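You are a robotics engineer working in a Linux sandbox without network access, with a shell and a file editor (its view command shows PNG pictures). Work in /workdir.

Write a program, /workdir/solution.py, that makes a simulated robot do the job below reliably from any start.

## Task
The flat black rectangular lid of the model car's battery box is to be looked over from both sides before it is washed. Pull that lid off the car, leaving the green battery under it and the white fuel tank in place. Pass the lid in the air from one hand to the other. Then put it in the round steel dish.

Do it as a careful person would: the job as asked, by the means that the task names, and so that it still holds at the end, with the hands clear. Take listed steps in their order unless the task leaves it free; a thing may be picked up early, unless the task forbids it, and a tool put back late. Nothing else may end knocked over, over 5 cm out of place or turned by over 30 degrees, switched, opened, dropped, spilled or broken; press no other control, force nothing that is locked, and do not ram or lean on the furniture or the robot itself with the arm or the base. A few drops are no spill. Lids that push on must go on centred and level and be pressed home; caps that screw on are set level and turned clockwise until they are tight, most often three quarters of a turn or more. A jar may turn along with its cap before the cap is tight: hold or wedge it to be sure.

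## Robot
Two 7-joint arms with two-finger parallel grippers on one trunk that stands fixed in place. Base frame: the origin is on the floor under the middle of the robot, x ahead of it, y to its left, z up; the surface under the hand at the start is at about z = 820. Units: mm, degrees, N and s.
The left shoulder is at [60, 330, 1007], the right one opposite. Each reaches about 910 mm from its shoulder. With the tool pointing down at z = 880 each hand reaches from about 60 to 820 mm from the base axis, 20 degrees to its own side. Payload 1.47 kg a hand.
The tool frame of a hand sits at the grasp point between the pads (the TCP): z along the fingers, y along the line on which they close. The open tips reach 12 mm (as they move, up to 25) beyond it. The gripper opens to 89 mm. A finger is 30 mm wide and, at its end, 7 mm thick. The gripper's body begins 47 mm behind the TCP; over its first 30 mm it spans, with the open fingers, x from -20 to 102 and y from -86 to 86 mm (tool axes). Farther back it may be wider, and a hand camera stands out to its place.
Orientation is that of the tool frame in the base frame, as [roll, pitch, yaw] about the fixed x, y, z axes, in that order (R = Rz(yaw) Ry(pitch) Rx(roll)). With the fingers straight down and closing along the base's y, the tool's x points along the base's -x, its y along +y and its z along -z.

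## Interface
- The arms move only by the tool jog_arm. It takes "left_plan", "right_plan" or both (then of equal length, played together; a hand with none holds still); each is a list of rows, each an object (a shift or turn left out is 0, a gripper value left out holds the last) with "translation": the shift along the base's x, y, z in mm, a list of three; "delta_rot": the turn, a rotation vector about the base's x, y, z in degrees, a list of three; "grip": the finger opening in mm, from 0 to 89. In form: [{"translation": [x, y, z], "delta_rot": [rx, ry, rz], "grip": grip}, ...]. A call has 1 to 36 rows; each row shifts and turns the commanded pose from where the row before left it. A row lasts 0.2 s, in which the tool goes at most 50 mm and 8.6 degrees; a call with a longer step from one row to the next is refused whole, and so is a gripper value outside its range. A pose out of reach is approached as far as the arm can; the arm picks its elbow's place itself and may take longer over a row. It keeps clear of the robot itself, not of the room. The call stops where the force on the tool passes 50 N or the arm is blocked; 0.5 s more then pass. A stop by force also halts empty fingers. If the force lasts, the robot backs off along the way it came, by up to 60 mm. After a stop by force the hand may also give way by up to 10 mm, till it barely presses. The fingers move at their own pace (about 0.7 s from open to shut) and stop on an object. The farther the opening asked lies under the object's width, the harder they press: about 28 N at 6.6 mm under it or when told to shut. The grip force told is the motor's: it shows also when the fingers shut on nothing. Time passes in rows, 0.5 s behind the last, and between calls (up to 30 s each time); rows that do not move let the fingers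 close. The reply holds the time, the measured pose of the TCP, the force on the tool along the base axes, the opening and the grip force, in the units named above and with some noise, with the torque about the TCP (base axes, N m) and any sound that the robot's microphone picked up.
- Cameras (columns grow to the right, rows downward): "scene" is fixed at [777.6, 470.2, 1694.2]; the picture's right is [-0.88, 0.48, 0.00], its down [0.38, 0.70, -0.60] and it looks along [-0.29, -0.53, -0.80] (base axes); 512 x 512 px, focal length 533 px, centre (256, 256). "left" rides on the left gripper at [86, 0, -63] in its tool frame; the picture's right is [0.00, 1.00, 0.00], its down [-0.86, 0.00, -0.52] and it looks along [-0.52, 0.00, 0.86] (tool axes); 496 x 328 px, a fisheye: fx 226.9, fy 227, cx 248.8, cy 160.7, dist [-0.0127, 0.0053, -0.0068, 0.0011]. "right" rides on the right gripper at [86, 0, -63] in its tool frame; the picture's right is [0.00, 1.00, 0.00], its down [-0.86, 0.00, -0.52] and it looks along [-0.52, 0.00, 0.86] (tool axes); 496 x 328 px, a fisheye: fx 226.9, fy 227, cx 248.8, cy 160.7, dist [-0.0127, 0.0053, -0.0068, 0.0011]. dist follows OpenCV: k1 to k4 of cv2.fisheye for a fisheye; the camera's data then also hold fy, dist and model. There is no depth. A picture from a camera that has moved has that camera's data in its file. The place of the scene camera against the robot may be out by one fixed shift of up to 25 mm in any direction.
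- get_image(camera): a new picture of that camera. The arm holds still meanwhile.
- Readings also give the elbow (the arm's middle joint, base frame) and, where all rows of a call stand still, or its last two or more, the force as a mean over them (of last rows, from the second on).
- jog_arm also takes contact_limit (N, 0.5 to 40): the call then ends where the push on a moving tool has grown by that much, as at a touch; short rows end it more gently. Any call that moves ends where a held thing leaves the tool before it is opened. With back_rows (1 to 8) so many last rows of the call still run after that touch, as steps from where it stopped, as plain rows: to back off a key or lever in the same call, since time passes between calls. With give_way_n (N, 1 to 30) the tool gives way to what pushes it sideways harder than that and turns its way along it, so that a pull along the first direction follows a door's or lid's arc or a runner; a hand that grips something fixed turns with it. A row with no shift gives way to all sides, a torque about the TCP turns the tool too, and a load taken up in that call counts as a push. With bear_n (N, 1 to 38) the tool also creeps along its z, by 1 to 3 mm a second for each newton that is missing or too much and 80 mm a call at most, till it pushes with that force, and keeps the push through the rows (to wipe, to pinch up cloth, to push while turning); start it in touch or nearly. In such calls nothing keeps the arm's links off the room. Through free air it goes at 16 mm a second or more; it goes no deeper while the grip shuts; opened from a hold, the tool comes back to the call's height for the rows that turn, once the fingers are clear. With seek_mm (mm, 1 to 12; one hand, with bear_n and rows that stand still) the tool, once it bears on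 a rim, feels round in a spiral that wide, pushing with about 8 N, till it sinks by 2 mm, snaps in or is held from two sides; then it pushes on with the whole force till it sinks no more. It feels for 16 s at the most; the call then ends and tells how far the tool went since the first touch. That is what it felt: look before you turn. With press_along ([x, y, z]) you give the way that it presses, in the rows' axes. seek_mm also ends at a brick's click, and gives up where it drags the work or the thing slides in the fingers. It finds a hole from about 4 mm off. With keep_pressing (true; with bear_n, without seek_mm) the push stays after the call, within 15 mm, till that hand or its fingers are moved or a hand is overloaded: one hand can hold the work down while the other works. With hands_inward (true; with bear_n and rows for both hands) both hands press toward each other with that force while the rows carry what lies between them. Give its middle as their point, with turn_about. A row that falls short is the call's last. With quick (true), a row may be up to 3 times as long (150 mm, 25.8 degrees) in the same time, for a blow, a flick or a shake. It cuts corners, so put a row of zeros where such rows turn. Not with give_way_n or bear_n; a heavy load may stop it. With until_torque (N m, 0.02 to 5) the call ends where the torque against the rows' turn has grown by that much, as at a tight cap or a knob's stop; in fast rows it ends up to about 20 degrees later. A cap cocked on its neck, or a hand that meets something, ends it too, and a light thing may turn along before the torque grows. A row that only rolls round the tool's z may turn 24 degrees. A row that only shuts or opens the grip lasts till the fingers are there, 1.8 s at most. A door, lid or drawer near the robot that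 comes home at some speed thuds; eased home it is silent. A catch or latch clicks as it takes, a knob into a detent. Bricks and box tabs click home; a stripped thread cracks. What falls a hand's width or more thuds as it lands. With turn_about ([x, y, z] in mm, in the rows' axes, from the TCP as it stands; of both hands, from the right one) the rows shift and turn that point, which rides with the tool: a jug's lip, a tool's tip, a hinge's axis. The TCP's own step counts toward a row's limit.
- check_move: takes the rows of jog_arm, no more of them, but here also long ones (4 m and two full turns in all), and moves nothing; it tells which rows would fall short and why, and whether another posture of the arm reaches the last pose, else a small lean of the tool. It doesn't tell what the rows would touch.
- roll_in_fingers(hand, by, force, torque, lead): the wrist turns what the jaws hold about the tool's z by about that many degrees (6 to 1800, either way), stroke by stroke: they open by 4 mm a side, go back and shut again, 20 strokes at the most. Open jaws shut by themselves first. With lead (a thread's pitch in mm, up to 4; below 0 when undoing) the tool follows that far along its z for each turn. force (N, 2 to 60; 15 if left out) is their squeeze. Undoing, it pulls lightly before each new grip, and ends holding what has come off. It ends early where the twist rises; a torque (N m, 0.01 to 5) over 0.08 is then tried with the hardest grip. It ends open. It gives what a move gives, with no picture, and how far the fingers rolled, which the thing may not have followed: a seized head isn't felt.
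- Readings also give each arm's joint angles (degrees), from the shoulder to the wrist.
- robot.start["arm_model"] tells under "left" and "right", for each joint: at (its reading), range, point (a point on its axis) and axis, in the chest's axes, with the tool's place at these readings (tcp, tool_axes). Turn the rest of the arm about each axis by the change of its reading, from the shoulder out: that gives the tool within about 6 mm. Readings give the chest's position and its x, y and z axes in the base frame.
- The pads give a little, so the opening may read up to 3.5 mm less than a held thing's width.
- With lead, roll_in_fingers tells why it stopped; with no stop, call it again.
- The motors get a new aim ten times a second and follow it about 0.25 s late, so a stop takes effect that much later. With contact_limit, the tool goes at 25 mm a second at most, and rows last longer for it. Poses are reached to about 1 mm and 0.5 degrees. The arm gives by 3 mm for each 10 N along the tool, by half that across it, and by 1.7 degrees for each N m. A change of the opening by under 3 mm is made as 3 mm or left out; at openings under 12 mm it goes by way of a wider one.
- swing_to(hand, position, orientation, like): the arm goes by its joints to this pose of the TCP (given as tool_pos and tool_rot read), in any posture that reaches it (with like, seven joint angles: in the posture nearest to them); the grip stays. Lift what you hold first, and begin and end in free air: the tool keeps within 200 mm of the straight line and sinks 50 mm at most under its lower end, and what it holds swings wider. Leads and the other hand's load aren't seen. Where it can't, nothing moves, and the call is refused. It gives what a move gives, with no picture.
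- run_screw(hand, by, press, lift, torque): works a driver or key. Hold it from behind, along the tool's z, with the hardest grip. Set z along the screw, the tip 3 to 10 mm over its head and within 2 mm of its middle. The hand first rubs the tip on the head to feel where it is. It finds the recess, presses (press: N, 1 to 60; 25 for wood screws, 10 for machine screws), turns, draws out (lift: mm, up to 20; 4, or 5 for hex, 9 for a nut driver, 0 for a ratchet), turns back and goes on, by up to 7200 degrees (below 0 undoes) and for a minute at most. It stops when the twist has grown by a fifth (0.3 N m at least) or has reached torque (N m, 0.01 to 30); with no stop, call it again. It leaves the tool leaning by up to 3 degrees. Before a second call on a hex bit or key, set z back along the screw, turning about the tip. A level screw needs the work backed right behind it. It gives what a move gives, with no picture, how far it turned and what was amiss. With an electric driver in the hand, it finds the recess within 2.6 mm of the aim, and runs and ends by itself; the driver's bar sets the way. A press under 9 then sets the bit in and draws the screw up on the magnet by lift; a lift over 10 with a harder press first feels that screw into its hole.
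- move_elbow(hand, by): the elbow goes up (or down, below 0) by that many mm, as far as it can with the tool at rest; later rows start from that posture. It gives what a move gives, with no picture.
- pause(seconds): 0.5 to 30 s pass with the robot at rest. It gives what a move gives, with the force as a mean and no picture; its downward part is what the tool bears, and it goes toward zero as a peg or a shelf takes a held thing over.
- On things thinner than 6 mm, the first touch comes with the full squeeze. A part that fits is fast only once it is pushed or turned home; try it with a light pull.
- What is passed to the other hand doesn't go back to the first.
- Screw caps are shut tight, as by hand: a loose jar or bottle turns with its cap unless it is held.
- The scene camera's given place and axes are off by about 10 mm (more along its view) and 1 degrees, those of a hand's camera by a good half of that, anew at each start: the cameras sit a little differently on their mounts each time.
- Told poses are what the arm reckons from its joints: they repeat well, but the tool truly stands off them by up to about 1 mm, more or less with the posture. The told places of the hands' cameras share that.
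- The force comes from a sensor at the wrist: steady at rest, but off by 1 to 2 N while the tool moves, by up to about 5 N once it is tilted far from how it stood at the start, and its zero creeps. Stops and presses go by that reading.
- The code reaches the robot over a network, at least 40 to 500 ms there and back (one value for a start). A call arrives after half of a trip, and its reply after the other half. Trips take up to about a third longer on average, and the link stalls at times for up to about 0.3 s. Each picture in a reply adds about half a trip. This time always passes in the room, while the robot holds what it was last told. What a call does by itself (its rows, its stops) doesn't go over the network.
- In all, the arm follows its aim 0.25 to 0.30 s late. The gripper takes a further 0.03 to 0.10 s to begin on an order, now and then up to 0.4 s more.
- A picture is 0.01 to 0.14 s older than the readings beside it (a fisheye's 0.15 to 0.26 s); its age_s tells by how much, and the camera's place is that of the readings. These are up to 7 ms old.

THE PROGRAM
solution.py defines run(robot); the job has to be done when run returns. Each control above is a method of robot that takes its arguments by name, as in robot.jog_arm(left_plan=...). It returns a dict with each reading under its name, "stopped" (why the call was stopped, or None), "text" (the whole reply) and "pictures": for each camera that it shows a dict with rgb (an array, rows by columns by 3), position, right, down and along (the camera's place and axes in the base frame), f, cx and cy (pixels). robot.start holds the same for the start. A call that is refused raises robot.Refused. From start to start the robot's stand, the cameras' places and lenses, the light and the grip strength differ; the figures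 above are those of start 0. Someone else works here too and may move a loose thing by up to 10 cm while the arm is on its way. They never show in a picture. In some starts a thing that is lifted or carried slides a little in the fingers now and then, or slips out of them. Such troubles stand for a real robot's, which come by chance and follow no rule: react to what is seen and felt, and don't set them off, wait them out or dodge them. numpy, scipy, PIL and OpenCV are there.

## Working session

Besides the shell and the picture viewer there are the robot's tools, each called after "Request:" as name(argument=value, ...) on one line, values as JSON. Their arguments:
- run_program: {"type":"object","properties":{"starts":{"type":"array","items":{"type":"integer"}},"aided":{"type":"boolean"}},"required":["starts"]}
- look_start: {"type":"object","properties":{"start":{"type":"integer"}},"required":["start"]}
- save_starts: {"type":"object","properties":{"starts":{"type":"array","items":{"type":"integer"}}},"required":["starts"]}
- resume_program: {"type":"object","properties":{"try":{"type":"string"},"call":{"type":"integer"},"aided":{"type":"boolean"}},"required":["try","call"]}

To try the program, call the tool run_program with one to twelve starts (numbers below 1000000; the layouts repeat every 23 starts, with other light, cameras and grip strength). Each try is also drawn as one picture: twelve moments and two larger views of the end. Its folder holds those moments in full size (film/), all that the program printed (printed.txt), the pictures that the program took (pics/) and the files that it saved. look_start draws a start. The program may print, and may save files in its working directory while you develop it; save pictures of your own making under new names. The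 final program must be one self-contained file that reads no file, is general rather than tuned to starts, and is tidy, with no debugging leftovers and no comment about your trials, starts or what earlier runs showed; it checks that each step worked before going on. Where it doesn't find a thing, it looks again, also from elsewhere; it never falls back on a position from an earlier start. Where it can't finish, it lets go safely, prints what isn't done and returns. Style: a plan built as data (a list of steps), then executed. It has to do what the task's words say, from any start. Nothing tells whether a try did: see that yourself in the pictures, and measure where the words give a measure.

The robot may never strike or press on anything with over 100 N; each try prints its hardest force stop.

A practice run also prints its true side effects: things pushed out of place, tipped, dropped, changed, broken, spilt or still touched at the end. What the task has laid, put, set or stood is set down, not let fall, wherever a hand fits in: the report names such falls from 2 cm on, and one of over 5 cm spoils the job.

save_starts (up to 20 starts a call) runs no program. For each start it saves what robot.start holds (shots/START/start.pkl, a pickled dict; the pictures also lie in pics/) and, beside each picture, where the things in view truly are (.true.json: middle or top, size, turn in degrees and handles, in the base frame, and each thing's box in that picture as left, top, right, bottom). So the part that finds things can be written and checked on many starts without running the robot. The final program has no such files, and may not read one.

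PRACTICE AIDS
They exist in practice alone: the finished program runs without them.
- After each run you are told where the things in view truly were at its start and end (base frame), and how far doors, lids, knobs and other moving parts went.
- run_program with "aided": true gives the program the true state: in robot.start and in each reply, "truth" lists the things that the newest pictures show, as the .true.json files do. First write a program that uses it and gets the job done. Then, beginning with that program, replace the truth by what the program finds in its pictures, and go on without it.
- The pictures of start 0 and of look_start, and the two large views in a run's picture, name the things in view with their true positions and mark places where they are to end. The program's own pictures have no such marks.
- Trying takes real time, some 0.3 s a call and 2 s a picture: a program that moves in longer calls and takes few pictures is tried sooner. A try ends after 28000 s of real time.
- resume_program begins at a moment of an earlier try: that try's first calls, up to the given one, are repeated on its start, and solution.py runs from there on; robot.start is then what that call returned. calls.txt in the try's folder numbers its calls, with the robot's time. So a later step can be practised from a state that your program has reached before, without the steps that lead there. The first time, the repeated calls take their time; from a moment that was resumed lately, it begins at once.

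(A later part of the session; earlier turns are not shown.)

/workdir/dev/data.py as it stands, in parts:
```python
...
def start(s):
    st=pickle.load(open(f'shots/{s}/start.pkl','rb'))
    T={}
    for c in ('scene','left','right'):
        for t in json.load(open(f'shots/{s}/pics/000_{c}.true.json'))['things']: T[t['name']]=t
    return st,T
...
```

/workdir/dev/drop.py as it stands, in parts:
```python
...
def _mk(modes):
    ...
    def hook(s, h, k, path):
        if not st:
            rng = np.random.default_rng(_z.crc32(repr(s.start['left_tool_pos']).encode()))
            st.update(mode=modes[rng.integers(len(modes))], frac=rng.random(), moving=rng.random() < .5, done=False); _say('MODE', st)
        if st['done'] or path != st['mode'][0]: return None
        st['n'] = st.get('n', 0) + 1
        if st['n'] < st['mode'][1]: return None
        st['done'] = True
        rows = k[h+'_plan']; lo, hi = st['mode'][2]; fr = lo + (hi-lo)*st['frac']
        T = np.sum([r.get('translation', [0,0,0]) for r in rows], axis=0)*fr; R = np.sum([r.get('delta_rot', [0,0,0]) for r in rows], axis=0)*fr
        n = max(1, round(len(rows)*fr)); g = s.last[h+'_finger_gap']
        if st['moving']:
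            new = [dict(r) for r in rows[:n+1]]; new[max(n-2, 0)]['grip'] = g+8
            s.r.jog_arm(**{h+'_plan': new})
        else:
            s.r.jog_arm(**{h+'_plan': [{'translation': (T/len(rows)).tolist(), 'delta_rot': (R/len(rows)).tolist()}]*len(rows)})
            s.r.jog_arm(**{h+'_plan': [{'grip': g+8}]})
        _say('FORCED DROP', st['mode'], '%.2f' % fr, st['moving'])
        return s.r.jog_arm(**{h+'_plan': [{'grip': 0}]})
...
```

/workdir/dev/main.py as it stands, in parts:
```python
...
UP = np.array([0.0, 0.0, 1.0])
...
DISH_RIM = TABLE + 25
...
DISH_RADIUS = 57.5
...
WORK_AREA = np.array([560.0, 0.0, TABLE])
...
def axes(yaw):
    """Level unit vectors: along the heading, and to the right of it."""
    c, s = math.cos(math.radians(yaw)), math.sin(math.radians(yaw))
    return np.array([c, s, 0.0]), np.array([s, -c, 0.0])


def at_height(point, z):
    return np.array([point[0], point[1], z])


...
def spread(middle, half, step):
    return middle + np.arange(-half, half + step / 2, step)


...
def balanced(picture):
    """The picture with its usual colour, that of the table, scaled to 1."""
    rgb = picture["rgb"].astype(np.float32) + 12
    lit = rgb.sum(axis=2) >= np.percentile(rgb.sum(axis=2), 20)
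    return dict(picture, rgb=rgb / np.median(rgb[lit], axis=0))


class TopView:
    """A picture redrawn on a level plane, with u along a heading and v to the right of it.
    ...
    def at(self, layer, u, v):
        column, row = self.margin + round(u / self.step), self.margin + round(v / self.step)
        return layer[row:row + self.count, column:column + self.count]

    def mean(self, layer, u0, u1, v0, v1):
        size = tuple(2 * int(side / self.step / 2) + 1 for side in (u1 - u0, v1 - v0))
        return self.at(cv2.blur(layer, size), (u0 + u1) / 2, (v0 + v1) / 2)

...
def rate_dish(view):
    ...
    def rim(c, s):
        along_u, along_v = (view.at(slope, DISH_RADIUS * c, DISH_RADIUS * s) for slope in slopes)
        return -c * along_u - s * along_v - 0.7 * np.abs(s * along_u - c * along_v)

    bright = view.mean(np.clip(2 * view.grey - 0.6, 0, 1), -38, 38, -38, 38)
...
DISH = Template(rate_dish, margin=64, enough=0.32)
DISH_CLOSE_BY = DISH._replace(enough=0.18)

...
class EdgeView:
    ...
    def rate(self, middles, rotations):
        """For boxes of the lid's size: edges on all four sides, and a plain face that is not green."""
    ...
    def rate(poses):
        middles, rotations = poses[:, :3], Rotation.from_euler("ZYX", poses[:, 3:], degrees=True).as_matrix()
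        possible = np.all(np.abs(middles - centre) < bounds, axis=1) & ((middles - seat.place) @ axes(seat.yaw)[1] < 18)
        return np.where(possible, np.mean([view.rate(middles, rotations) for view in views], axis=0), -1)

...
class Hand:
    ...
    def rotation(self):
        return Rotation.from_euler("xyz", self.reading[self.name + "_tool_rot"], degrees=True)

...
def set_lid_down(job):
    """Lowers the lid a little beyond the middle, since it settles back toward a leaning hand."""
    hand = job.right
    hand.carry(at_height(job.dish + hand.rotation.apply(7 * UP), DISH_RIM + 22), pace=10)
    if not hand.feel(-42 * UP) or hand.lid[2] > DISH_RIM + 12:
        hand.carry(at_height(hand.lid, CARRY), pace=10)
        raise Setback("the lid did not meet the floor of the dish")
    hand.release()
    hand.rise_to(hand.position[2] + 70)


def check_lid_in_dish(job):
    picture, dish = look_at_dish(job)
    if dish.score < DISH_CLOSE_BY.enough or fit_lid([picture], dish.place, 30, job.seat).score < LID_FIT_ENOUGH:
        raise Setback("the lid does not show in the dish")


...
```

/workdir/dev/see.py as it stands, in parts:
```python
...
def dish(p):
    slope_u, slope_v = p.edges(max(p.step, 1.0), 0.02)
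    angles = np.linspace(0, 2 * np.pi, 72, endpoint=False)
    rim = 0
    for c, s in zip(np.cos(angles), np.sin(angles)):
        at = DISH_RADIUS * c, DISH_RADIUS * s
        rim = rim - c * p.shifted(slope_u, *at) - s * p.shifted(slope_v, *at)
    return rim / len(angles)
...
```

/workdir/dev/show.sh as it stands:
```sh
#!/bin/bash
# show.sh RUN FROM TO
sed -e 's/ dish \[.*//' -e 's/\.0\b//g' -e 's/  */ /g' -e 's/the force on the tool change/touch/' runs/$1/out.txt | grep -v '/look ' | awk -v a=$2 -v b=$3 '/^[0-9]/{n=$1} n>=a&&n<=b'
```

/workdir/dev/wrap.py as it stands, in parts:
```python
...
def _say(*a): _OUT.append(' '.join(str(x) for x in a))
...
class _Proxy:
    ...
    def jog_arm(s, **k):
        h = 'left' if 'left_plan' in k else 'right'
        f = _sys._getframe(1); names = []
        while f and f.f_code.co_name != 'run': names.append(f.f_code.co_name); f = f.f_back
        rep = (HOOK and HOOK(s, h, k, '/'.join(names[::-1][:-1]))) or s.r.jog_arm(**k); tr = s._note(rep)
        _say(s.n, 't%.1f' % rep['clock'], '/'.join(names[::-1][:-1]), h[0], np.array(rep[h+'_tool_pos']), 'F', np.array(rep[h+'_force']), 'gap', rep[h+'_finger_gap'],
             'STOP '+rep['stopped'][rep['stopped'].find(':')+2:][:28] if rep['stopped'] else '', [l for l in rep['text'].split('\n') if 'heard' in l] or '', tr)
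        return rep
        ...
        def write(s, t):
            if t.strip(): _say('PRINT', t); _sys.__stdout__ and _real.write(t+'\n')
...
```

```bash
cd /workdir; dev/show.sh 020_start49 54 150 | grep -v -E "look_round|see lid_nub" | cut -c1-170
```

```text
54 t87.3 withdraw_left/park/go l [ 329.8 260.3 1079.2] F [-0.3 0.7 -0.5] gap 38.4 lid [536, 14, 909] -90 23
FORCED DROP ('bring_over_dish/carry/go', 1, (0, 0.9)) 0.48 False
55 t91.3 bring_over_dish/carry/go r [491.4 -47.9 913.6] F [0.1 1.2 1. ] gap 0 lid [512, -13, 843] -109 31
56 t92.7 bring_over_dish/carry/go/play/check_hold/release r [491.4 -47.9 913.6] F [0. 1.2 0.9] gap 38.8 lid [512, -13, 843] -109 31
PRINT Trying to bring the lid over the dish: the lid left the right hand
57 t94.1 find_loose_lid/rise_to/go r [490.9 -48.2 964.8] F [-0.6 1.2 1.1] gap 38.8 lid [512, -13, 843] -109 31
 fit pic 13 0.53 [509.9 -15. 848.7] 75 roll 26
 fit pic 16 0.67 [509.5 -11.7 845.1] 71 roll 23
 see finger_room pic 16 0.58 [509.9 -15. 848.7] 72.8
 see finger_room pic 16 0.69 [509.5 -11.7 845.1] 72.8
 see finger_room pic 16 0.71 [509.9 -15. 848.7] 252.8
 see finger_room pic 16 0.71 [509.5 -11.7 845.1] 252.8
 see nub pic 16 0.66 [509.9 -12.8 848.7] 72.8
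 see nub pic 16 0.42 [511.9 -11. 845.1] 72.8
 see nub pic 16 0.10 [512.5 -13.7 848.7] 252.8
 see nub pic 16 0.03 [507.1 -12.4 845.1] 252.8
 CHOICE nub 0.73 [510.9 -11.9 846.9] 73 roll 25
76 t124.8 find_loose_lid/go r [510.8 -13. 965.3] F [0.2 0.4 0.3] gap 39.2 lid [512, -13, 843] -109 31
77 t126.4 pick_lid_up/take_from_above/go r [506.7 4.9 906.8] F [0.1 0.3 0.4] gap 17.2 lid [512, -13, 843] -109 31
78 t134.4 pick_lid_up/take_from_above/feel r [507.4 5.7 867.9] F [0.3 0.4 0.8] gap 17.2 STOP touch lid [512, -13, 843] -109 31
79 t135.6 pick_lid_up/take_from_above/take r [506.3 5.9 867.6] F [0.4 0.4 0.2] gap 0 lid [527, -17, 827] -72 0
80 t136.8 pick_lid_up/take_from_above/take r [506.1 5.2 868.1] F [0.4 0.5 0.3] gap 16.8 lid [527, -17, 827] -72 0
PRINT Trying to bring the lid over the dish: the right fingers shut to 0 mm, which is not the lid
81 t138.6 find_loose_lid/rise_to/go r [505.9 5.3 965.1] F [ 0.1 0. -0.2] gap 16.8 lid [527, -17, 827] -72 0
 fit pic 19 0.79 [527.3 -17.4 830.3] 110 roll 17
 fit pic 22 0.81 [525.4 -14.5 828.7] 108 roll 1
 see finger_room pic 22 0.75 [527.3 -17.4 830.3] 109.1
 see finger_room pic 22 0.86 [525.4 -14.5 828.7] 109.1
 see finger_room pic 22 0.72 [527.3 -17.4 830.3] 289.1
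 see finger_room pic 22 0.85 [525.4 -14.5 828.7] 289.1
 see nub pic 22 0.96 [525.7 -17.1 830.3] 109.1
 see nub pic 22 0.88 [527.8 -15.2 828.7] 109.1
 see nub pic 22 0.08 [528.8 -15.3 830.3] 289.1
 see nub pic 22 0.01 [525.6 -13. 828.7] 289.1
 CHOICE sides 0.79 [526.3 -15.9 829.5] 289 roll 9
100 t167.1 find_loose_lid/go r [526.8 -16.4 964.9] F [0.2 0.6 0.3] gap 39.2 lid [527, -17, 827] -72 0
101 t168.7 pick_lid_up/take_from_above/go r [532.8 -32.1 906.5] F [-0.1 0.4 0.3] gap 39.2 lid [541, -37, 827] -72 0
102 t176.7 pick_lid_up/take_from_above/feel r [532.5 -32. 862.9] F [0.2 0.1 0. ] gap 39.2 lid [573, -81, 827] -72 0
103 t178.6 pick_lid_up/take_from_above/feel r [533.1 -32.1 860.7] F [0. 0.5 1.2] gap 39.2 STOP touch lid [573, -81, 827] -72 0
104 t180 pick_lid_up/take_from_above/take r [532.9 -32.3 860.7] F [0.3 0.1 0.3] gap 0 lid [573, -81, 827] -72 0
105 t181.4 pick_lid_up/take_from_above/take r [532.9 -32.4 860.8] F [0.5 0.1 0.5] gap 38.8 lid [573, -81, 827] -72 0
PRINT Trying to bring the lid over the dish: the right fingers shut to 0 mm, which is not the lid
106 t183.4 find_loose_lid/rise_to/go r [533.1 -32.4 966. ] F [0.3 0.5 0.3] gap 38.8 lid [573, -81, 827] -72 0
 fit pic 25 0.34 [574.3 -79.3 828.3] 109 roll 16
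 fit pic 28 0.82 [571.6 -80.6 829.5] 108 roll 4
 see finger_room pic 28 0.90 [574.3 -79.3 828.3] 108.2
 see finger_room pic 28 0.90 [571.6 -80.6 829.5] 108.2
 see finger_room pic 28 0.88 [574.3 -79.3 828.3] 288.2
 see finger_room pic 28 0.91 [571.6 -80.6 829.5] 288.2
 see nub pic 28 0.90 [573.9 -80.2 828.3] 108.2
 see nub pic 28 0.94 [571.8 -81.3 829.5] 108.2
 see nub pic 28 0.04 [575.7 -76.6 828.3] 288.2
 see nub pic 28 -0.00 [573. -78. 829.5] 288.2
 CHOICE nub 0.73 [572.9 -80.7 828.9] 108 roll 10
125 t210.2 find_loose_lid/go r [573.3 -79.7 963.9] F [ 0.5 0.7 -0.1] gap 38.8 lid [573, -81, 827] -72 0
126 t211.8 pick_lid_up/take_from_above/go r [558.4 -69.4 907.9] F [1. 0.5 0.6] gap 16.8 lid [573, -81, 827] -72 0
127 t219.9 pick_lid_up/take_from_above/feel r [559.3 -69.4 864.4] F [0.7 0.2 0.2] gap 16.8 lid [573, -81, 827] -72 0
128 t222.9 pick_lid_up/take_from_above/feel r [558.8 -69. 852.5] F [0.5 0.5 0.3] gap 16.8 STOP touch lid [573, -81, 826] -72 0
129 t224.2 pick_lid_up/take_from_above/take r [558.8 -69. 852.6] F [0.5 0.5 0.3] gap 7.1 lid [573, -81, 827] -72 0
130 t227.2 pick_lid_up/feel r [558.7 -69.4 908.2] F [0.5 0.6 0. ] gap 7.1 lid [572, -82, 882] -72 0
131 t229 bring_over_dish/carry/go r [427.6 -38.3 907. ] F [0.8 0.5 0.2] gap 7.1 lid [441, -51, 881] -72 0
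 see dish pic 29 0.55 [445.5 -48.5 845. ] 0
134 t231.9 set_lid_down/carry/go r [431.3 -36.8 892. ] F [0.6 0.3 0.3] gap 7.1 lid [445, -49, 866] -72 0
135 t238.9 set_lid_down/feel r [431.1 -37. 857. ] F [0.4 0.1 0.6] gap 7.1 STOP touch lid [445, -49, 831] -72 0
136 t240.2 set_lid_down/release r [431.1 -37. 857. ] F [0.3 0.1 0.3] gap 16.8 lid [445, -49, 830] -72 0
137 t241.8 set_lid_down/rise_to/go r [431. -36.8 927.5] F [0.6 0.4 0. ] gap 16.8 lid [445, -49, 830] -72 0
 see dish pic 30 0.57 [445.5 -48.5 845. ] 0
 fit pic 30 0.84 [441.5 -43.9 843.3] 107 roll 6
140 t245.2 park_right/park/rise_to/go r [431.2 -37.7 984.9] F [ 0.3 0.6 -0.1] gap 16.8 lid [445, -49, 830] -72 0
141 t247.4 park_right/park/go r [ 329.8 -259.7 1080.1] F [0.4 0.5 0.2] gap 16.8 lid [445, -49, 830] -72 0
PRINT Done: the lid lies in the dish.
```

```bash
cd /workdir && dev/show.sh 020_start53 42 150 | grep -v -E "look_round|see lid_nub|see finger" | cut -c1-150
```

```text
42 t63 pick_lid_up/take_from_above/feel l [693.5 117.3 881.9] F [-0.2 -0.3 0.9] gap 38.7 STOP touch lid [704, 101, 862] -57 5
43 t64.3 pick_lid_up/take_from_above/take l [693.5 117.3 881.9] F [ 0. -0.1 0.1] gap 28.5 lid [704, 101, 862] -57 4
44 t65.9 pick_lid_up/feel l [693.4 116.9 901.6] F [ 0.3 -0.1 -0.2] gap 28.5 lid [704, 101, 882] -57 4
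FORCED DROP ('offer_lid/carry/go', 1, (0.05, 0.7)) 0.40 False
45 t70.3 offer_lid/carry/go l [645.4 103.5 901. ] F [ 0.2 -0.1 -0.1] gap 0 lid [629, 71, 824] -37 167
46 t71.7 offer_lid/carry/go/play/check_hold/release l [645.4 103.4 901. ] F [ 0.1 -0.2 0.1] gap 38.7 lid [629, 71, 824] -37 167
PRINT Trying to offer the lid to the right hand: the lid left the left hand
47 t73.3 find_loose_lid/rise_to/go l [645.3 103.4 964.9] F [ 0.3 0.1 -0.2] gap 38.7 lid [629, 71, 824] -37 167
 fit pic 13 0.60 [636.4 67.8 835.6] 142 roll 7
 fit pic 16 0.88 [620.7 73.5 838. ] 142 roll 16
 see nub pic 16 0.07 [636.8 64.8 835.6] 142.3
 see nub pic 16 0.01 [623.6 73.9 838. ] 142.3
 see nub pic 16 0.02 [633.9 67.9 835.6] 322.3
 see nub pic 16 0.00 [622.8 72.8 838. ] 322.3
 CHOICE sides 0.82 [628.5 70.6 836.8] 142 roll 11
66 t108.2 find_loose_lid/go l [627.3 72.1 965.3] F [0.2 0.1 0. ] gap 39.3 lid [629, 71, 824] -37 167
67 t109.7 pick_lid_up/take_from_above/go l [614.1 81.1 906.4] F [ 0.5 -0.2 -0.1] gap 39.3 lid [629, 71, 824] -37 167
68 t117.7 pick_lid_up/take_from_above/feel l [614.5 81.2 863.2] F [0.1 0.1 0.1] gap 39.3 lid [629, 71, 824] -37 167
69 t121.5 pick_lid_up/take_from_above/feel l [614.5 81.5 845.8] F [0.3 0. 0. ] gap 39.3 lid [629, 71, 824] -37 167
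70 t122.7 pick_lid_up/take_from_above/take l [614.6 81.5 845.8] F [ 0.5 -0.4 0.2] gap 29.7 lid [630, 71, 825] -37 167
71 t125.6 pick_lid_up/feel l [615.1 81.4 890.7] F [ 0.5 -0.1 -0.3] gap 29.7 lid [630, 70, 869] -37 167
72 t126.8 offer_lid/carry/go l [570.5 78.7 890. ] F [ 0.4 -0.1 0.1] gap 29.7 lid [586, 68, 869] -37 167
73 t129.6 offer_lid/carry/go l [584.1 87.7 912.3] F [ 0.9 -0.7 -0.5] gap 29.7 lid [585, 63, 899] -90 156
74 t132.1 pass_lid/go r [ 584.2 -57. 1019.1] F [ 0.3 -0.4 0.2] gap 50.1 lid [585, 62, 899] -89 156
75 t133.5 pass_lid/go r [584.1 4.4 958.3] F [ 0.3 -0.1 0.1] gap 50.1 lid [585, 62, 899] -90 156
76 t136.1 pass_lid/feel r [584.4 36.4 926.3] F [ 0. -0.4 0.1] gap 50.1 lid [585, 62, 899] -90 156
77 t137.5 pass_lid/take r [584.5 36.1 926.3] F [ 0.5 -0.5 0.4] gap 29.1 lid [585, 62, 899] -90 156
78 t138.7 pass_lid/release l [583.9 87.3 912.2] F [ 0.7 -0.1 -0.2] gap 38.7 lid [585, 62, 899] -90 156
79 t140 withdraw_left/go l [583.9 99.4 944.7] F [ 0.7 -0.3 -0.3] gap 38.7 lid [585, 62, 899] -90 156
80 t141.4 withdraw_left/park/rise_to/go l [584.1 99. 985.1] F [ 0.7 -0.1 -0.2] gap 38.7 lid [585, 62, 899] -90 156
81 t144.2 withdraw_left/park/go l [ 330.4 260.2 1079.9] F [ 0.6 -0.3 0.2] gap 38.7 lid [585, 63, 899] -90 156
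82 t145.9 bring_over_dish/carry/go r [502.4 -26.4 897.9] F [-0.3 -0.3 0.1] gap 29.1 lid [503, 0, 871] -90 156
 see dish pic 17 0.41 [496.5 5. 853. ] 0
85 t148.5 set_lid_down/carry/go r [496.6 -22. 883.4] F [ 0.2 -0.4 0.3] gap 29.1 lid [497, 4, 856] -90 156
86 t152.9 set_lid_down/feel r [497.7 -21.6 866.4] F [ 0.1 -0.2 0.5] gap 29.1 STOP touch lid [498, 5, 839] -90 156
87 t154 set_lid_down/release r [497.6 -21.7 866.3] F [-0.1 -0.2 -0.3] gap 39.3 lid [492, -3, 828] -79 167
88 t155.7 set_lid_down/rise_to/go r [497.1 -21.6 935.9] F [-0.1 -0.1 0. ] gap 39.3 lid [492, -3, 828] -79 167
 see dish pic 18 0.11 [495. 5. 853.] 0
PRINT Trying to check that the lid is in the dish: the lid does not show in the dish
91 t158.4 find_loose_lid/rise_to/go r [496.9 -21.5 965.3] F [-0.1 -0.5 0.1] gap 39.3 lid [492, -3, 828] -79 167
 fit pic 21 0.74 [482.3 -1.5 842.6] 101 roll 15
 fit pic 24 0.85 [501.3 -4.8 840.4] 101 roll 3
 see nub pic 24 0.03 [481.1 -2.4 842.6] 100.9
 see nub pic 24 0.10 [500.9 -2.7 840.4] 100.9
 see nub pic 24 0.01 [480.6 -3.9 842.6] 280.9
 see nub pic 24 0.04 [503. -2.3 840.4] 280.9
 CHOICE sides 0.75 [491.8 -3.1 841.5] 101 roll 9
110 t189.9 find_loose_lid/go r [491.2 -3.7 964.9] F [-0.4 0. 0. ] gap 38.7 lid [492, -3, 828] -79 167
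111 t191.4 pick_lid_up/take_from_above/go r [488.8 14.6 905.9] F [-0.6 -0.1 0.6] gap 38.7 lid [492, -3, 828] -79 167
112 t199.4 pick_lid_up/take_from_above/feel r [488.5 15.5 863.2] F [-0.3 -0.1 0. ] gap 38.7 lid [492, -3, 828] -79 167
113 t202.4 pick_lid_up/take_from_above/feel r [488.9 15.2 850.7] F [ 0.5 -0.3 1.9] gap 38.7 lid [492, -3, 828] -79 167
114 t203.6 pick_lid_up/take_from_above/take r [488.6 15.3 850.7] F [-0.7 0.1 0.9] gap 29.1 lid [493, -3, 828] -79 167
115 t206.2 pick_lid_up/feel r [488.5 14.7 891. ] F [-0.2 -0.2 0.3] gap 29.1 lid [492, -4, 869] -79 167
116 t207.2 bring_over_dish/carry/go r [492.9 23.6 890.8] F [-0.3 0. 0. ] gap 29.1 lid [497, 5, 869] -79 167
 see dish pic 25 0.40 [495. 8. 845.] 0
119 t209.9 set_lid_down/carry/go r [492.4 26.6 875.9] F [-0.6 0. 0.2] gap 29.1 lid [496, 8, 854] -79 167
120 t215.3 set_lid_down/feel r [492.7 26.7 852.4] F [ 0.2 -0.4 1.9] gap 29.1 STOP touch lid [497, 8, 830] -79 167
121 t216.5 set_lid_down/release r [491.8 26.7 852.2] F [-0.3 0. 0.2] gap 38.7 lid [493, 10, 828] -76 167
122 t218.1 set_lid_down/rise_to/go r [491.5 26.4 922.3] F [-0.6 0.1 0.3] gap 38.7 lid [493, 10, 828] -76 167
 see dish pic 26 0.44 [490.5 12.5 849. ] 0
 fit pic 26 0.87 [487.1 23.4 843.9] 106 roll 16
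125 t221.9 park_right/park/rise_to/go r [491.6 26.8 985.2] F [-0.2 -0.1 0.3] gap 38.7 lid [493, 10, 828] -76 167
126 t224.6 park_right/park/go r [ 329.3 -260.5 1079.1] F [-0.2 0.1 0.1] gap 38.7 lid [493, 10, 828] -76 167
PRINT Done: the lid lies in the dish.
```

```bash
cd /workdir && python3 - <<'E'
import sys,pickle; sys.path.insert(0,'dev')
from main import *
L=pickle.load(open('runs/020_start53/log.pkl','rb'))
ims=[]
for i in (17,18,25,26):
    e=L[i]; p=balanced(e['pic']); ims.append(e['pic']['rgb'])
    v=TopView(p,np.array([495,5,853.]),0,3,64,1.5)
    print(i,v.mean(np.clip(2 * v.grey - 0.6, 0, 1), -38, 38, -38, 38).mean(), DISH.rate(v).max())
cv2.imwrite('view/a.png',np.vstack([np.hstack(ims[:2]),np.hstack(ims[2:])])[:,:,::-1])
E
grep -E "height error" runs/020*/out.txt | awk '{printf "%s %s; ", substr($1,10,7), $NF}'; echo; sed -e 's/  */ /g' runs/017_start35/out.txt | grep -E "^[0-9]" | awk '{print $1,$2,$3,$5,$6,$7,$8,$(NF-1),$NF}' | sed -n 14,30p
```

```text
17 0.12013901 -0.029719799717121118
18 0.37766677 -0.02245330877686468
25 0.0796634 -0.0047115205959266096
26 0.31513435 0.05219160722032944
start48 3.0; start48 -10.0; start49 6.0; start49 0.0; start50 5.0; start50 -7.0; start51 -2.0; start51 1.0; start52 1.0; start52 1.0; start53 -14.0; start53 3.0; start54 0.0; start54 -3.0; start55 -6.0; start55 -1.0; 
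19 t29.7 pull_lid_off/feel [688. 108.3 890.3] F [500.0, 0.0]
20 t30.7 pull_lid_off/release [688. 108.4 890.3] F [500.0, 0.0]
21 t31.5 pull_lid_off/rise_to/go [687.6 108.6 909.2] F [500.0, 0.0]
22 t32.8 pick_lid_up/take_from_above/go [694.2 116.4 910.3] F [500.0, 0.0]
23 t38.3 pick_lid_up/take_from_above/feel [694.3 116.6 883.4] F [500.0, 0.0]
24 t39.3 pick_lid_up/take_from_above/take [694.3 116.6 883.4] F [500.0, 0.0]
25 t40.7 pick_lid_up/feel [693.8 116.5 900.7] F [500.0, 0.0]
26 t43.4 offer_lid/carry/go [599.5 88.1 900.4] F [591.0, 6.0]
27 t44.6 offer_lid/carry/go/play/check_hold/release [599.4 88.1 900.4] F [591.0, 6.0]
28 t45.4 _collect/park/go [ 329.9 -260.8 1079.5] [591.0, 6.0]
29 t46.8 _collect/rise_to/go [600.2 88.1 965.9] F [591.0, 6.0]
30 t48.4 _collect/look_from/go [563.5 26.5 964.5] F [591.0, 6.0]
31 t49.2 _collect/look_from/look [563.6 26.9 965. ] [591.0, 6.0]
33 t51.3 _collect/look_from/go [654.7 26.4 965.4] F [591.0, 6.0]
34 t52.9 _collect/look_from/look [654.7 26.4 964.3] F [591.0, 6.0]
36 t54.1 _collect/look_from/go [609.1 87.5 965.1] F [591.0, 6.0]
37 t54.9 _collect/look_from/look [609.5 87.6 964.6] F [591.0, 6.0]
```

View /workdir/view/a.png

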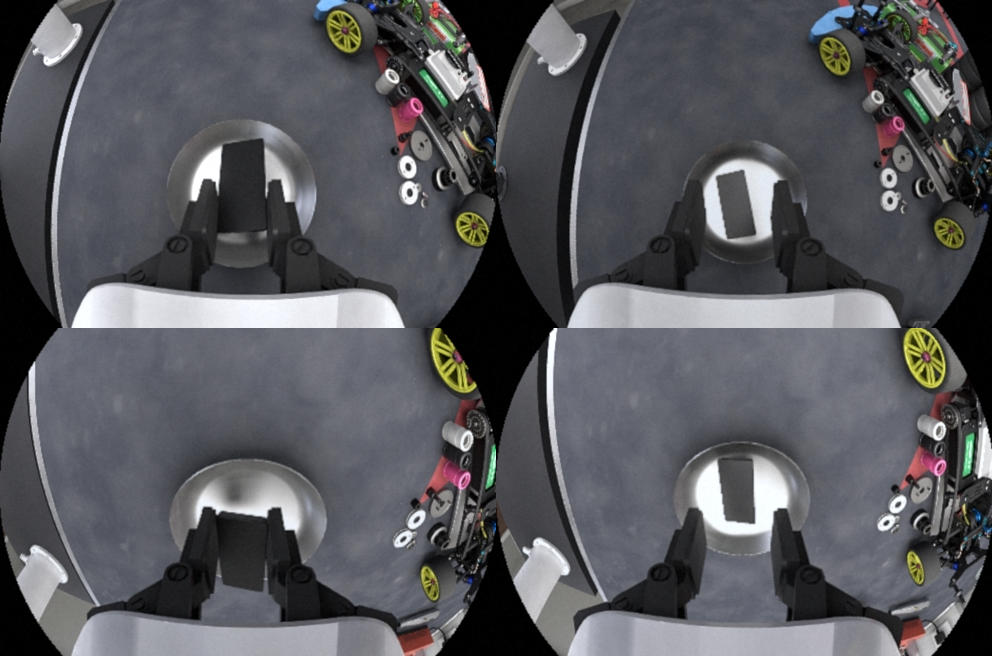

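```bash
cd /workdir && cat > dev/t_dish5.py <<'E'
import sys,pickle,glob,re; sys.path.insert(0,'dev')
import numpy as np, cv2
from main import *
from multiprocessing import Pool
cv2.setNumThreads(1)
np.set_printoptions(precision=2,suppress=True,linewidth=200)
def mk(f,hf=0.02,bf=0.12):
    def rate(view):
        slopes = view.slopes(hf)
        def rim(c, s):
            a, b = (view.at(slope, DISH_RADIUS * c, DISH_RADIUS * s) for slope in slopes)
            return f(-c*a-s*b, np.abs(s*a-c*b))
        bright = view.mean(np.clip(2 * view.grey - 0.6, 0, 1), -38, 38, -38, 38)
        return np.mean([rim(*axes(angle)[0][:2]) for angle in range(0, 360, 5)], axis=0) * np.clip(bright / bf, 0, 1)
    return rate
V=[mk(lambda r,t:r-.7*t),mk(lambda r,t:np.abs(r)-t),mk(lambda r,t:np.maximum(r,-.6*r)-t),mk(lambda r,t:np.abs(r)-t,0.01),mk(lambda r,t:np.maximum(r,-.6*r)-t,0.01,.08),mk(lambda r,t:np.maximum(r,0)-t*.8,0.015,.08)]
A=pickle.load(open('dev/dish.pkl','rb')); first={}
for n,i,c,res in A: first.setdefault(n,max(res[0],key=lambda s:s.score).place)
J=[(n,i,None) for n,i,c,res in A]
for f in sorted(glob.glob('runs/02*/log.pkl')):
    n=f.split('/')[1]; h=re.findall(r'height error (\S+)',open(f'runs/{n}/out.txt').read())
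    J+=[(n,i,float(h[0])) for i,e in enumerate(pickle.load(open(f,'rb'))) if e['tag']=='look_at_dish']
def near(a):
    n,i,h=a; e=pickle.load(open(f'runs/{n}/log.pkl','rb'))[i]; p=balanced(e['pic'])
    if h is None: ref=first[n]
    else:
        p['position']=p['position']+h/.86*np.array(p['along']); ref=at_height([t for t in e['rep']['truth'] if t['name']=='steel parts dish'][0]['centre'],845)
    o=[]
    Vs=[TopView(p,ref+r*UP,0,130,64,1.5) for r in spread(0,8,4)]; d=np.hypot(*(Vs[0].places-ref)[...,:2].transpose(2,0,1))
    for rate in V:
        sc=np.max([rate(v) for v in Vs],axis=0); t=sc[d<13].max(); o+=[t,sc[d>16].max()/t,sc[d>60].max()]
    return o
def far(f):
    S=pickle.load(open(f,'rb')); o=[]
    for cam in ('left','right'):
        p=balanced(S['pictures'][cam]); v=TopView(p,at_height(WORK_AREA,DISH_RIM),0,330,76,2.5); r=[]
        d=np.min([np.hypot(v.places[...,0]-x,v.places[...,1]-y) for x,y in ((450,-50),(500,0),(500,-50))],axis=0)
        for rate in V: sc=rate(v); r+=[sc[d<30].max(),sc[d>60].max()]
        o.append(r)
    return o
with Pool(2) as p:
    R=np.array(p.map(near,J)); F=np.array(sum(p.map(far,sorted(glob.glob('shots/*/start.pkl'))),[]))
print(np.percentile(R,[0,2,10,50,98,100],axis=0)); print(np.percentile(F,[0,2,10,50,98,100],axis=0))
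E
time python3 dev/t_dish5.py
```

```text
[[0.15 0.12 0.04 0.32 0.33 0.09 0.26 0.22 0.07 0.39 0.36 0.11 0.29 0.21 0.1  0.24 0.2  0.08]
 [0.29 0.13 0.05 0.33 0.35 0.1  0.29 0.22 0.07 0.4  0.37 0.12 0.34 0.24 0.1  0.33 0.2  0.09]
 [0.39 0.16 0.07 0.42 0.38 0.12 0.4  0.26 0.08 0.48 0.42 0.14 0.46 0.28 0.12 0.45 0.24 0.1 ]
 [0.5  0.24 0.09 0.52 0.53 0.14 0.5  0.42 0.1  0.58 0.57 0.16 0.56 0.43 0.15 0.54 0.34 0.15]
 [0.65 0.6  0.14 0.63 0.93 0.2  0.63 0.85 0.15 0.68 0.89 0.23 0.68 0.82 0.22 0.67 0.7  0.19]
 [0.81 0.64 0.18 0.79 1.05 0.22 0.79 0.88 0.17 0.86 1.02 0.24 0.86 0.92 0.23 0.84 0.78 0.2 ]]
[[0.37 0.07 0.38 0.14 0.37 0.07 0.46 0.17 0.44 0.13 0.41 0.11]
 [0.4  0.07 0.41 0.16 0.4  0.12 0.5  0.2  0.49 0.15 0.45 0.12]
 [0.48 0.08 0.47 0.21 0.46 0.14 0.55 0.25 0.55 0.18 0.51 0.15]
 [0.58 0.13 0.54 0.25 0.54 0.18 0.63 0.29 0.63 0.22 0.61 0.2 ]
 [0.7  0.21 0.67 0.3  0.67 0.24 0.74 0.34 0.74 0.28 0.73 0.25]
 [0.71 0.22 0.68 0.3  0.68 0.25 0.76 0.36 0.76 0.29 0.74 0.27]]
real	0m52.172s
user	1m14.786s
sys	0m21.913s
```

```bash
cd /workdir && python3 - <<'E'
s=open('dev/main.py').read()
def rep(a,b):
    global s
    assert s.count(a)==1,(s.count(a),a)
    s=s.replace(a,b)
rep('''        return -c * along_u - s * along_v - 0.7 * np.abs(s * along_u - c * along_v)
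''','''        outward = c * along_u + s * along_v
        return np.maximum(-outward, 0.6 * outward) - np.abs(s * along_u - c * along_v)
''')
rep("DISH._replace(enough=0.18)","DISH._replace(enough=0.22)")
rep("    if dish.score < DISH_CLOSE_BY.enough or fit_lid","    if fit_lid")
open('dev/main.py','w').write(s)
E
for r in 48 50 51 52 54 55; do echo "== $r"; dev/show.sh 020_start$r 30 150 | grep -E "FORCED|PRINT|fit pic|CHOICE|take_from_above/take|pass_lid/take|set_lid_down/(feel|release)|check_hold/release" | cut -c1-160 | sed -e 's/F \[[^]]*\]//' -e 's/take_from_above/tfa/' -e 's/carry.go.play.check_hold/../'; done
```

```text
== 48
35 t54.8 grip_nub/tfa/take l [701.8 67.8 886. ]  gap 7.2 lid [718, 60, 860] -57 0
43 t72.1 pick_lid_up/tfa/take l [694.3 66.2 881.9]  gap 28.8 lid [705, 51, 862] -58 4
50 t87.2 pass_lid/take r [584.9 -15.8 927. ]  gap 28.4 lid [585, 15, 908] -90 21
FORCED DROP ('bring_over_dish/carry/go', 1, (0, 0.9)) 0.07 True
56 t98.7 bring_over_dish/../release r [541.8 -51.2 913.1]  gap 38.8 lid [591, -14, 827] -92 0
PRINT Trying to bring the lid over the dish: the lid left the right hand
 fit pic 13 0.86 [586.1 -21.6 830.3] 90 roll 0
 fit pic 16 0.82 [593.3 -6. 829.8] 89 roll 8
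 CHOICE sides 0.85 [589.7 -13.8 830. ] 89 roll 4
80 t151.8 pick_lid_up/tfa/take r [589.8 4.2 844.8]  gap 28.4 lid [590, -15, 827] -90 0
86 t166.9 set_lid_down/feel r [490.7 -31.2 848.9]  gap 28.4 STOP touch lid [491, -50, 831] -90 0
87 t168.3 set_lid_down/release r [490.6 -31.3 848.9]  gap 39.2 lid [488, -48, 831] -87 0
 fit pic 18 0.87 [480. -42. 843.4] 93 roll 1
PRINT Done: the lid lies in the dish.
== 50
35 t44.1 grip_nub/tfa/take l [701.7 118.1 886.4]  gap 7.3 lid [718, 110, 860] -57 0
43 t60 pick_lid_up/tfa/take l [694.1 116.1 878. ]  gap 28.9 lid [704, 101, 862] -58 4
FORCED DROP ('offer_lid/carry/go', 1, (0.05, 0.7)) 0.06 False
46 t66.7 offer_lid/../release l [687.3 114.5 896. ]  gap 38.9 lid [698, 99, 862] -55 3
PRINT Trying to offer the lid to the right hand: the lid left the left hand
 fit pic 13 0.73 [699.5 91.1 864.3] 124 roll 7
 fit pic 16 0.76 [696.2 106. 866.4] 125 roll 1
 CHOICE sides 0.85 [698.8 98.4 862.5] 124 roll 4
69 t105.7 pick_lid_up/tfa/take l [688.6 113.8 878. ]  gap 28.4 lid [699, 99, 862] -56 2
76 t118.6 pass_lid/take r [585.6 35.1 926.5]  gap 28.4 lid [586, 68, 910] -90 22
85 t133.9 set_lid_down/feel r [501.7 -23.9 858.3]  gap 28.4 STOP touch lid [502, 9, 842] -90 22
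86 t135 set_lid_down/release r [501.4 -24. 857.9]  gap 39.2 lid [502, 5, 831] -90 0
 fit pic 18 0.87 [501.9 6.9 848.7] 91 roll 3
PRINT Done: the lid lies in the dish.
== 51
35 t56 grip_nub/tfa/take l [701.6 68.5 886.1]  gap 7.1 lid [718, 60, 860] -57 0
43 t74.4 pick_lid_up/tfa/take l [693.2 66.4 881.9]  gap 28.8 lid [703, 51, 862] -58 4
FORCED DROP ('offer_lid/carry/go', 1, (0.05, 0.7)) 0.27 False
46 t82.8 offer_lid/../release l [662.3 57.5 899.2]  gap 38.8 lid [673, 42, 854] -56 0
PRINT Trying to offer the lid to the right hand: the lid left the left hand
 fit pic 13 0.65 [675. 36.9 857.5] 121 roll 18
 fit pic 16 0.68 [672.7 48. 854.4] 123 roll 7
 CHOICE nub 0.73 [673.2 42.9 855.9] 122 roll 13
69 t133.8 pick_lid_up/tfa/take l [658.2 51.4 880.4]  gap 7.1 lid [674, 43, 854] -58 1
76 t149.7 pass_lid/take r [586.7 -16.9 926.1]  gap 28.5 lid [587, 14, 909] -90 20
85 t168.1 set_lid_down/feel r [501.5 -81.1 858.3]  gap 28.5 STOP touch lid [501, -50, 841] -90 20
86 t169.5 set_lid_down/release r [501.4 -81.1 858.2]  gap 39.1 lid [501, -53, 831] -91 0
 fit pic 18 0.89 [500.7 -57.1 845.8] 90 roll 9
PRINT Done: the lid lies in the dish.
== 52
35 t50.5 grip_nub/tfa/take l [651.9 67.6 886.6]  gap 7.2 lid [668, 60, 860] -57 0
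43 t66.3 pick_lid_up/tfa/take l [644.5 65.3 882.5]  gap 28.5 lid [654, 51, 862] -56 5
FORCED DROP ('offer_lid/carry/go', 2, (0.3, 0.9)) 0.68 False
47 t76 offer_lid/../release l [533.5 34.3 914.6]  gap 38.8 lid [539, 11, 827] -81 0
PRINT Trying to offer the lid to the right hand: the lid left the left hand
 fit pic 13 0.81 [536.3 13.8 830.2] 102 roll 3
 fit pic 16 0.80 [541.4 8.6 832.6] 99 roll 6
 CHOICE sides 0.90 [538.8 11.2 831.4] 100 roll 4
71 t124.2 pick_lid_up/tfa/take l [535.4 28.2 845.3]  gap 28.5 lid [539, 11, 827] -79 0
78 t138 pass_lid/take r [535.1 -18.2 926.8]  gap 28.5 lid [536, 12, 906] -90 20
87 t154.2 set_lid_down/feel r [448.4 -78.5 861.2]  gap 28.5 STOP touch lid [449, -48, 841] -90 20
88 t155.4 set_lid_down/release r [447.9 -78.2 861.1]  gap 39.2 lid [449, -52, 831] -90 0
 fit pic 18 0.89 [448.1 -50.4 852.8] 90 roll 2
PRINT Done: the lid lies in the dish.
== 54
35 t41.5 grip_nub/tfa/take l [702.8 67.3 886.7]  gap 7.2 lid [718, 60, 860] -57 0
43 t56.5 pick_lid_up/tfa/take l [695.4 64.8 882.4]  gap 28.4 lid [704, 50, 862] -58 3
FORCED DROP ('offer_lid/carry/go', 1, (0.05, 0.7)) 0.14 True
46 t61.3 offer_lid/../release l [648.2 52. 900.2]  gap 38.9 lid [701, 53, 862] -54 5
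PRINT Trying to offer the lid to the right hand: the lid left the left hand
 fit pic 13 0.76 [703.2 52.2 864.4] 126 roll 1
 fit pic 16 0.71 [700.9 50.7 866.7] 125 roll 6
 CHOICE sides 0.85 [703.6 51.7 862.5] 125 roll 4
69 t98.5 pick_lid_up/tfa/take l [694. 66.1 882.1]  gap 28.8 lid [702, 54, 862] -55 4
76 t110.7 pass_lid/take r [585.2 -15.8 927.3]  gap 28.8 lid [585, 19, 909] -90 23
85 t125.4 set_lid_down/feel r [500.2 -75.8 860.2]  gap 28.8 STOP touch lid [500, -41, 842] -90 22
86 t126.4 set_lid_down/release r [500.2 -75.8 860.3]  gap 39.2 lid [499, -45, 831] -90 0
 fit pic 18 0.86 [499.8 -44.6 848.3] 89 roll 12
PRINT Done: the lid lies in the dish.
== 55
35 t43.9 grip_nub/tfa/take l [652. 68.2 886.3]  gap 7.2 lid [668, 60, 860] -57 0
38 t48 pull_lid_off/../release l [637.5 58.8 893.9]  gap 16.8 lid [655, 51, 862] -54 5
PRINT Trying to pull the lid off the car: the lid left the left hand
 fit pic 13 0.82 [647. 52.3 859.9] 127 roll 12
 fit pic 16 0.74 [662.9 47.2 865.4] 127 roll 3
 CHOICE sides 0.94 [655.9 49.1 862.5] 127 roll 8
61 t87.5 pick_lid_up/tfa/take l [645.3 63.9 878.2]  gap 29.2 lid [655, 51, 862] -54 5
FORCED DROP ('offer_lid/carry/go', 2, (0.3, 0.9)) 0.57 False
65 t96.6 offer_lid/../release l [532.7 34.4 909.7]  gap 38.8 lid [540, 12, 827] -72 0
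PRINT Trying to offer the lid to the right hand: the lid left the left hand
 fit pic 19 0.81 [532.3 14.7 829.4] 108 roll 6
 fit pic 22 0.78 [549.2 8.4 830.9] 110 roll 4
 CHOICE sides 0.90 [540.7 11.5 830.1] 109 roll 5
89 t140.2 pick_lid_up/tfa/take l [534.9 27.8 845.2]  gap 28.4 lid [540, 12, 827] -72 0
96 t152.6 pass_lid/take r [536.5 -17.1 927.7]  gap 28.4 lid [536, 14, 907] -90 20
108 t169.7 set_lid_down/feel r [446.9 -79.5 861.2]  gap 28.4 STOP touch lid [447, -48, 841] -90 20
109 t170.7 set_lid_down/release r [446.8 -79.5 861.2]  gap 39.2 lid [446, -51, 831] -90 0
 fit pic 25 0.87 [444. -53.6 848.7] 91 roll 4
PRINT Done: the lid lies in the dish.
```

```bash
cd /workdir && python3 - <<'E'
s=open('dev/main.py').read()
def rep(a,b):
    global s
    assert s.count(a)==1,(s.count(a),a)
    s=s.replace(a,b)
rep('''    """Lowers the lid a little beyond the middle, since it settles back toward a leaning hand."""
''','''    """Lowers the lid a little beyond the middle, which leaves the fingers room and lets it settle."""
''')
rep("job.dish + hand.rotation.apply(7 * UP)","job.dish + 0.2 * (hand.lid - hand.position)")
open('dev/main.py','w').write(s)
d=open('dev/drop.py').read()
d=d.replace("st.update(mode=modes[rng.integers(len(modes))],","st.update(mode=modes[PICK.get(round(s.start['left_tool_pos'][0]*10), rng.integers(len(modes)))],")
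d=d.replace("        rows = k[h+'_plan']; lo","""        if len(st['mode']) > 3:
            o = st['mode'][3]; _say('FORCED DROP', st['mode'])
            s.r.jog_arm(**{o+'_plan': [{'grip': s.last[o+'_finger_gap']+8}]}); s.r.jog_arm(**{o+'_plan': [{'grip': 0}]})
            return None
        rows = k[h+'_plan']; lo""")
d+="PICK = {}\n"
open('dev/drop.py','w').write(d)
E
cat dev/main.py dev/wrap.py dev/drop.py > solution.py; cat >> solution.py <<'E'
HOOK = _mk([('set_lid_down/carry/go', 1, (0.2, 0.9)), ('pull_lid_off/carry/go', 2, (0.0, 0.8)), ('pull_lid_off/carry/go', 1, (0.3, 1.0)), ('pass_lid/feel', 1, None, 'left'), ('pass_lid/go', 1, None, 'left'), ('withdraw_left/go', 1, None, 'right'), ('bring_over_dish/carry/go', 1, (0.4, 1.0))])
E
python3 -c "import ast;ast.parse(open('/workdir/solution.py').read())"
```

```text
(no output)
```

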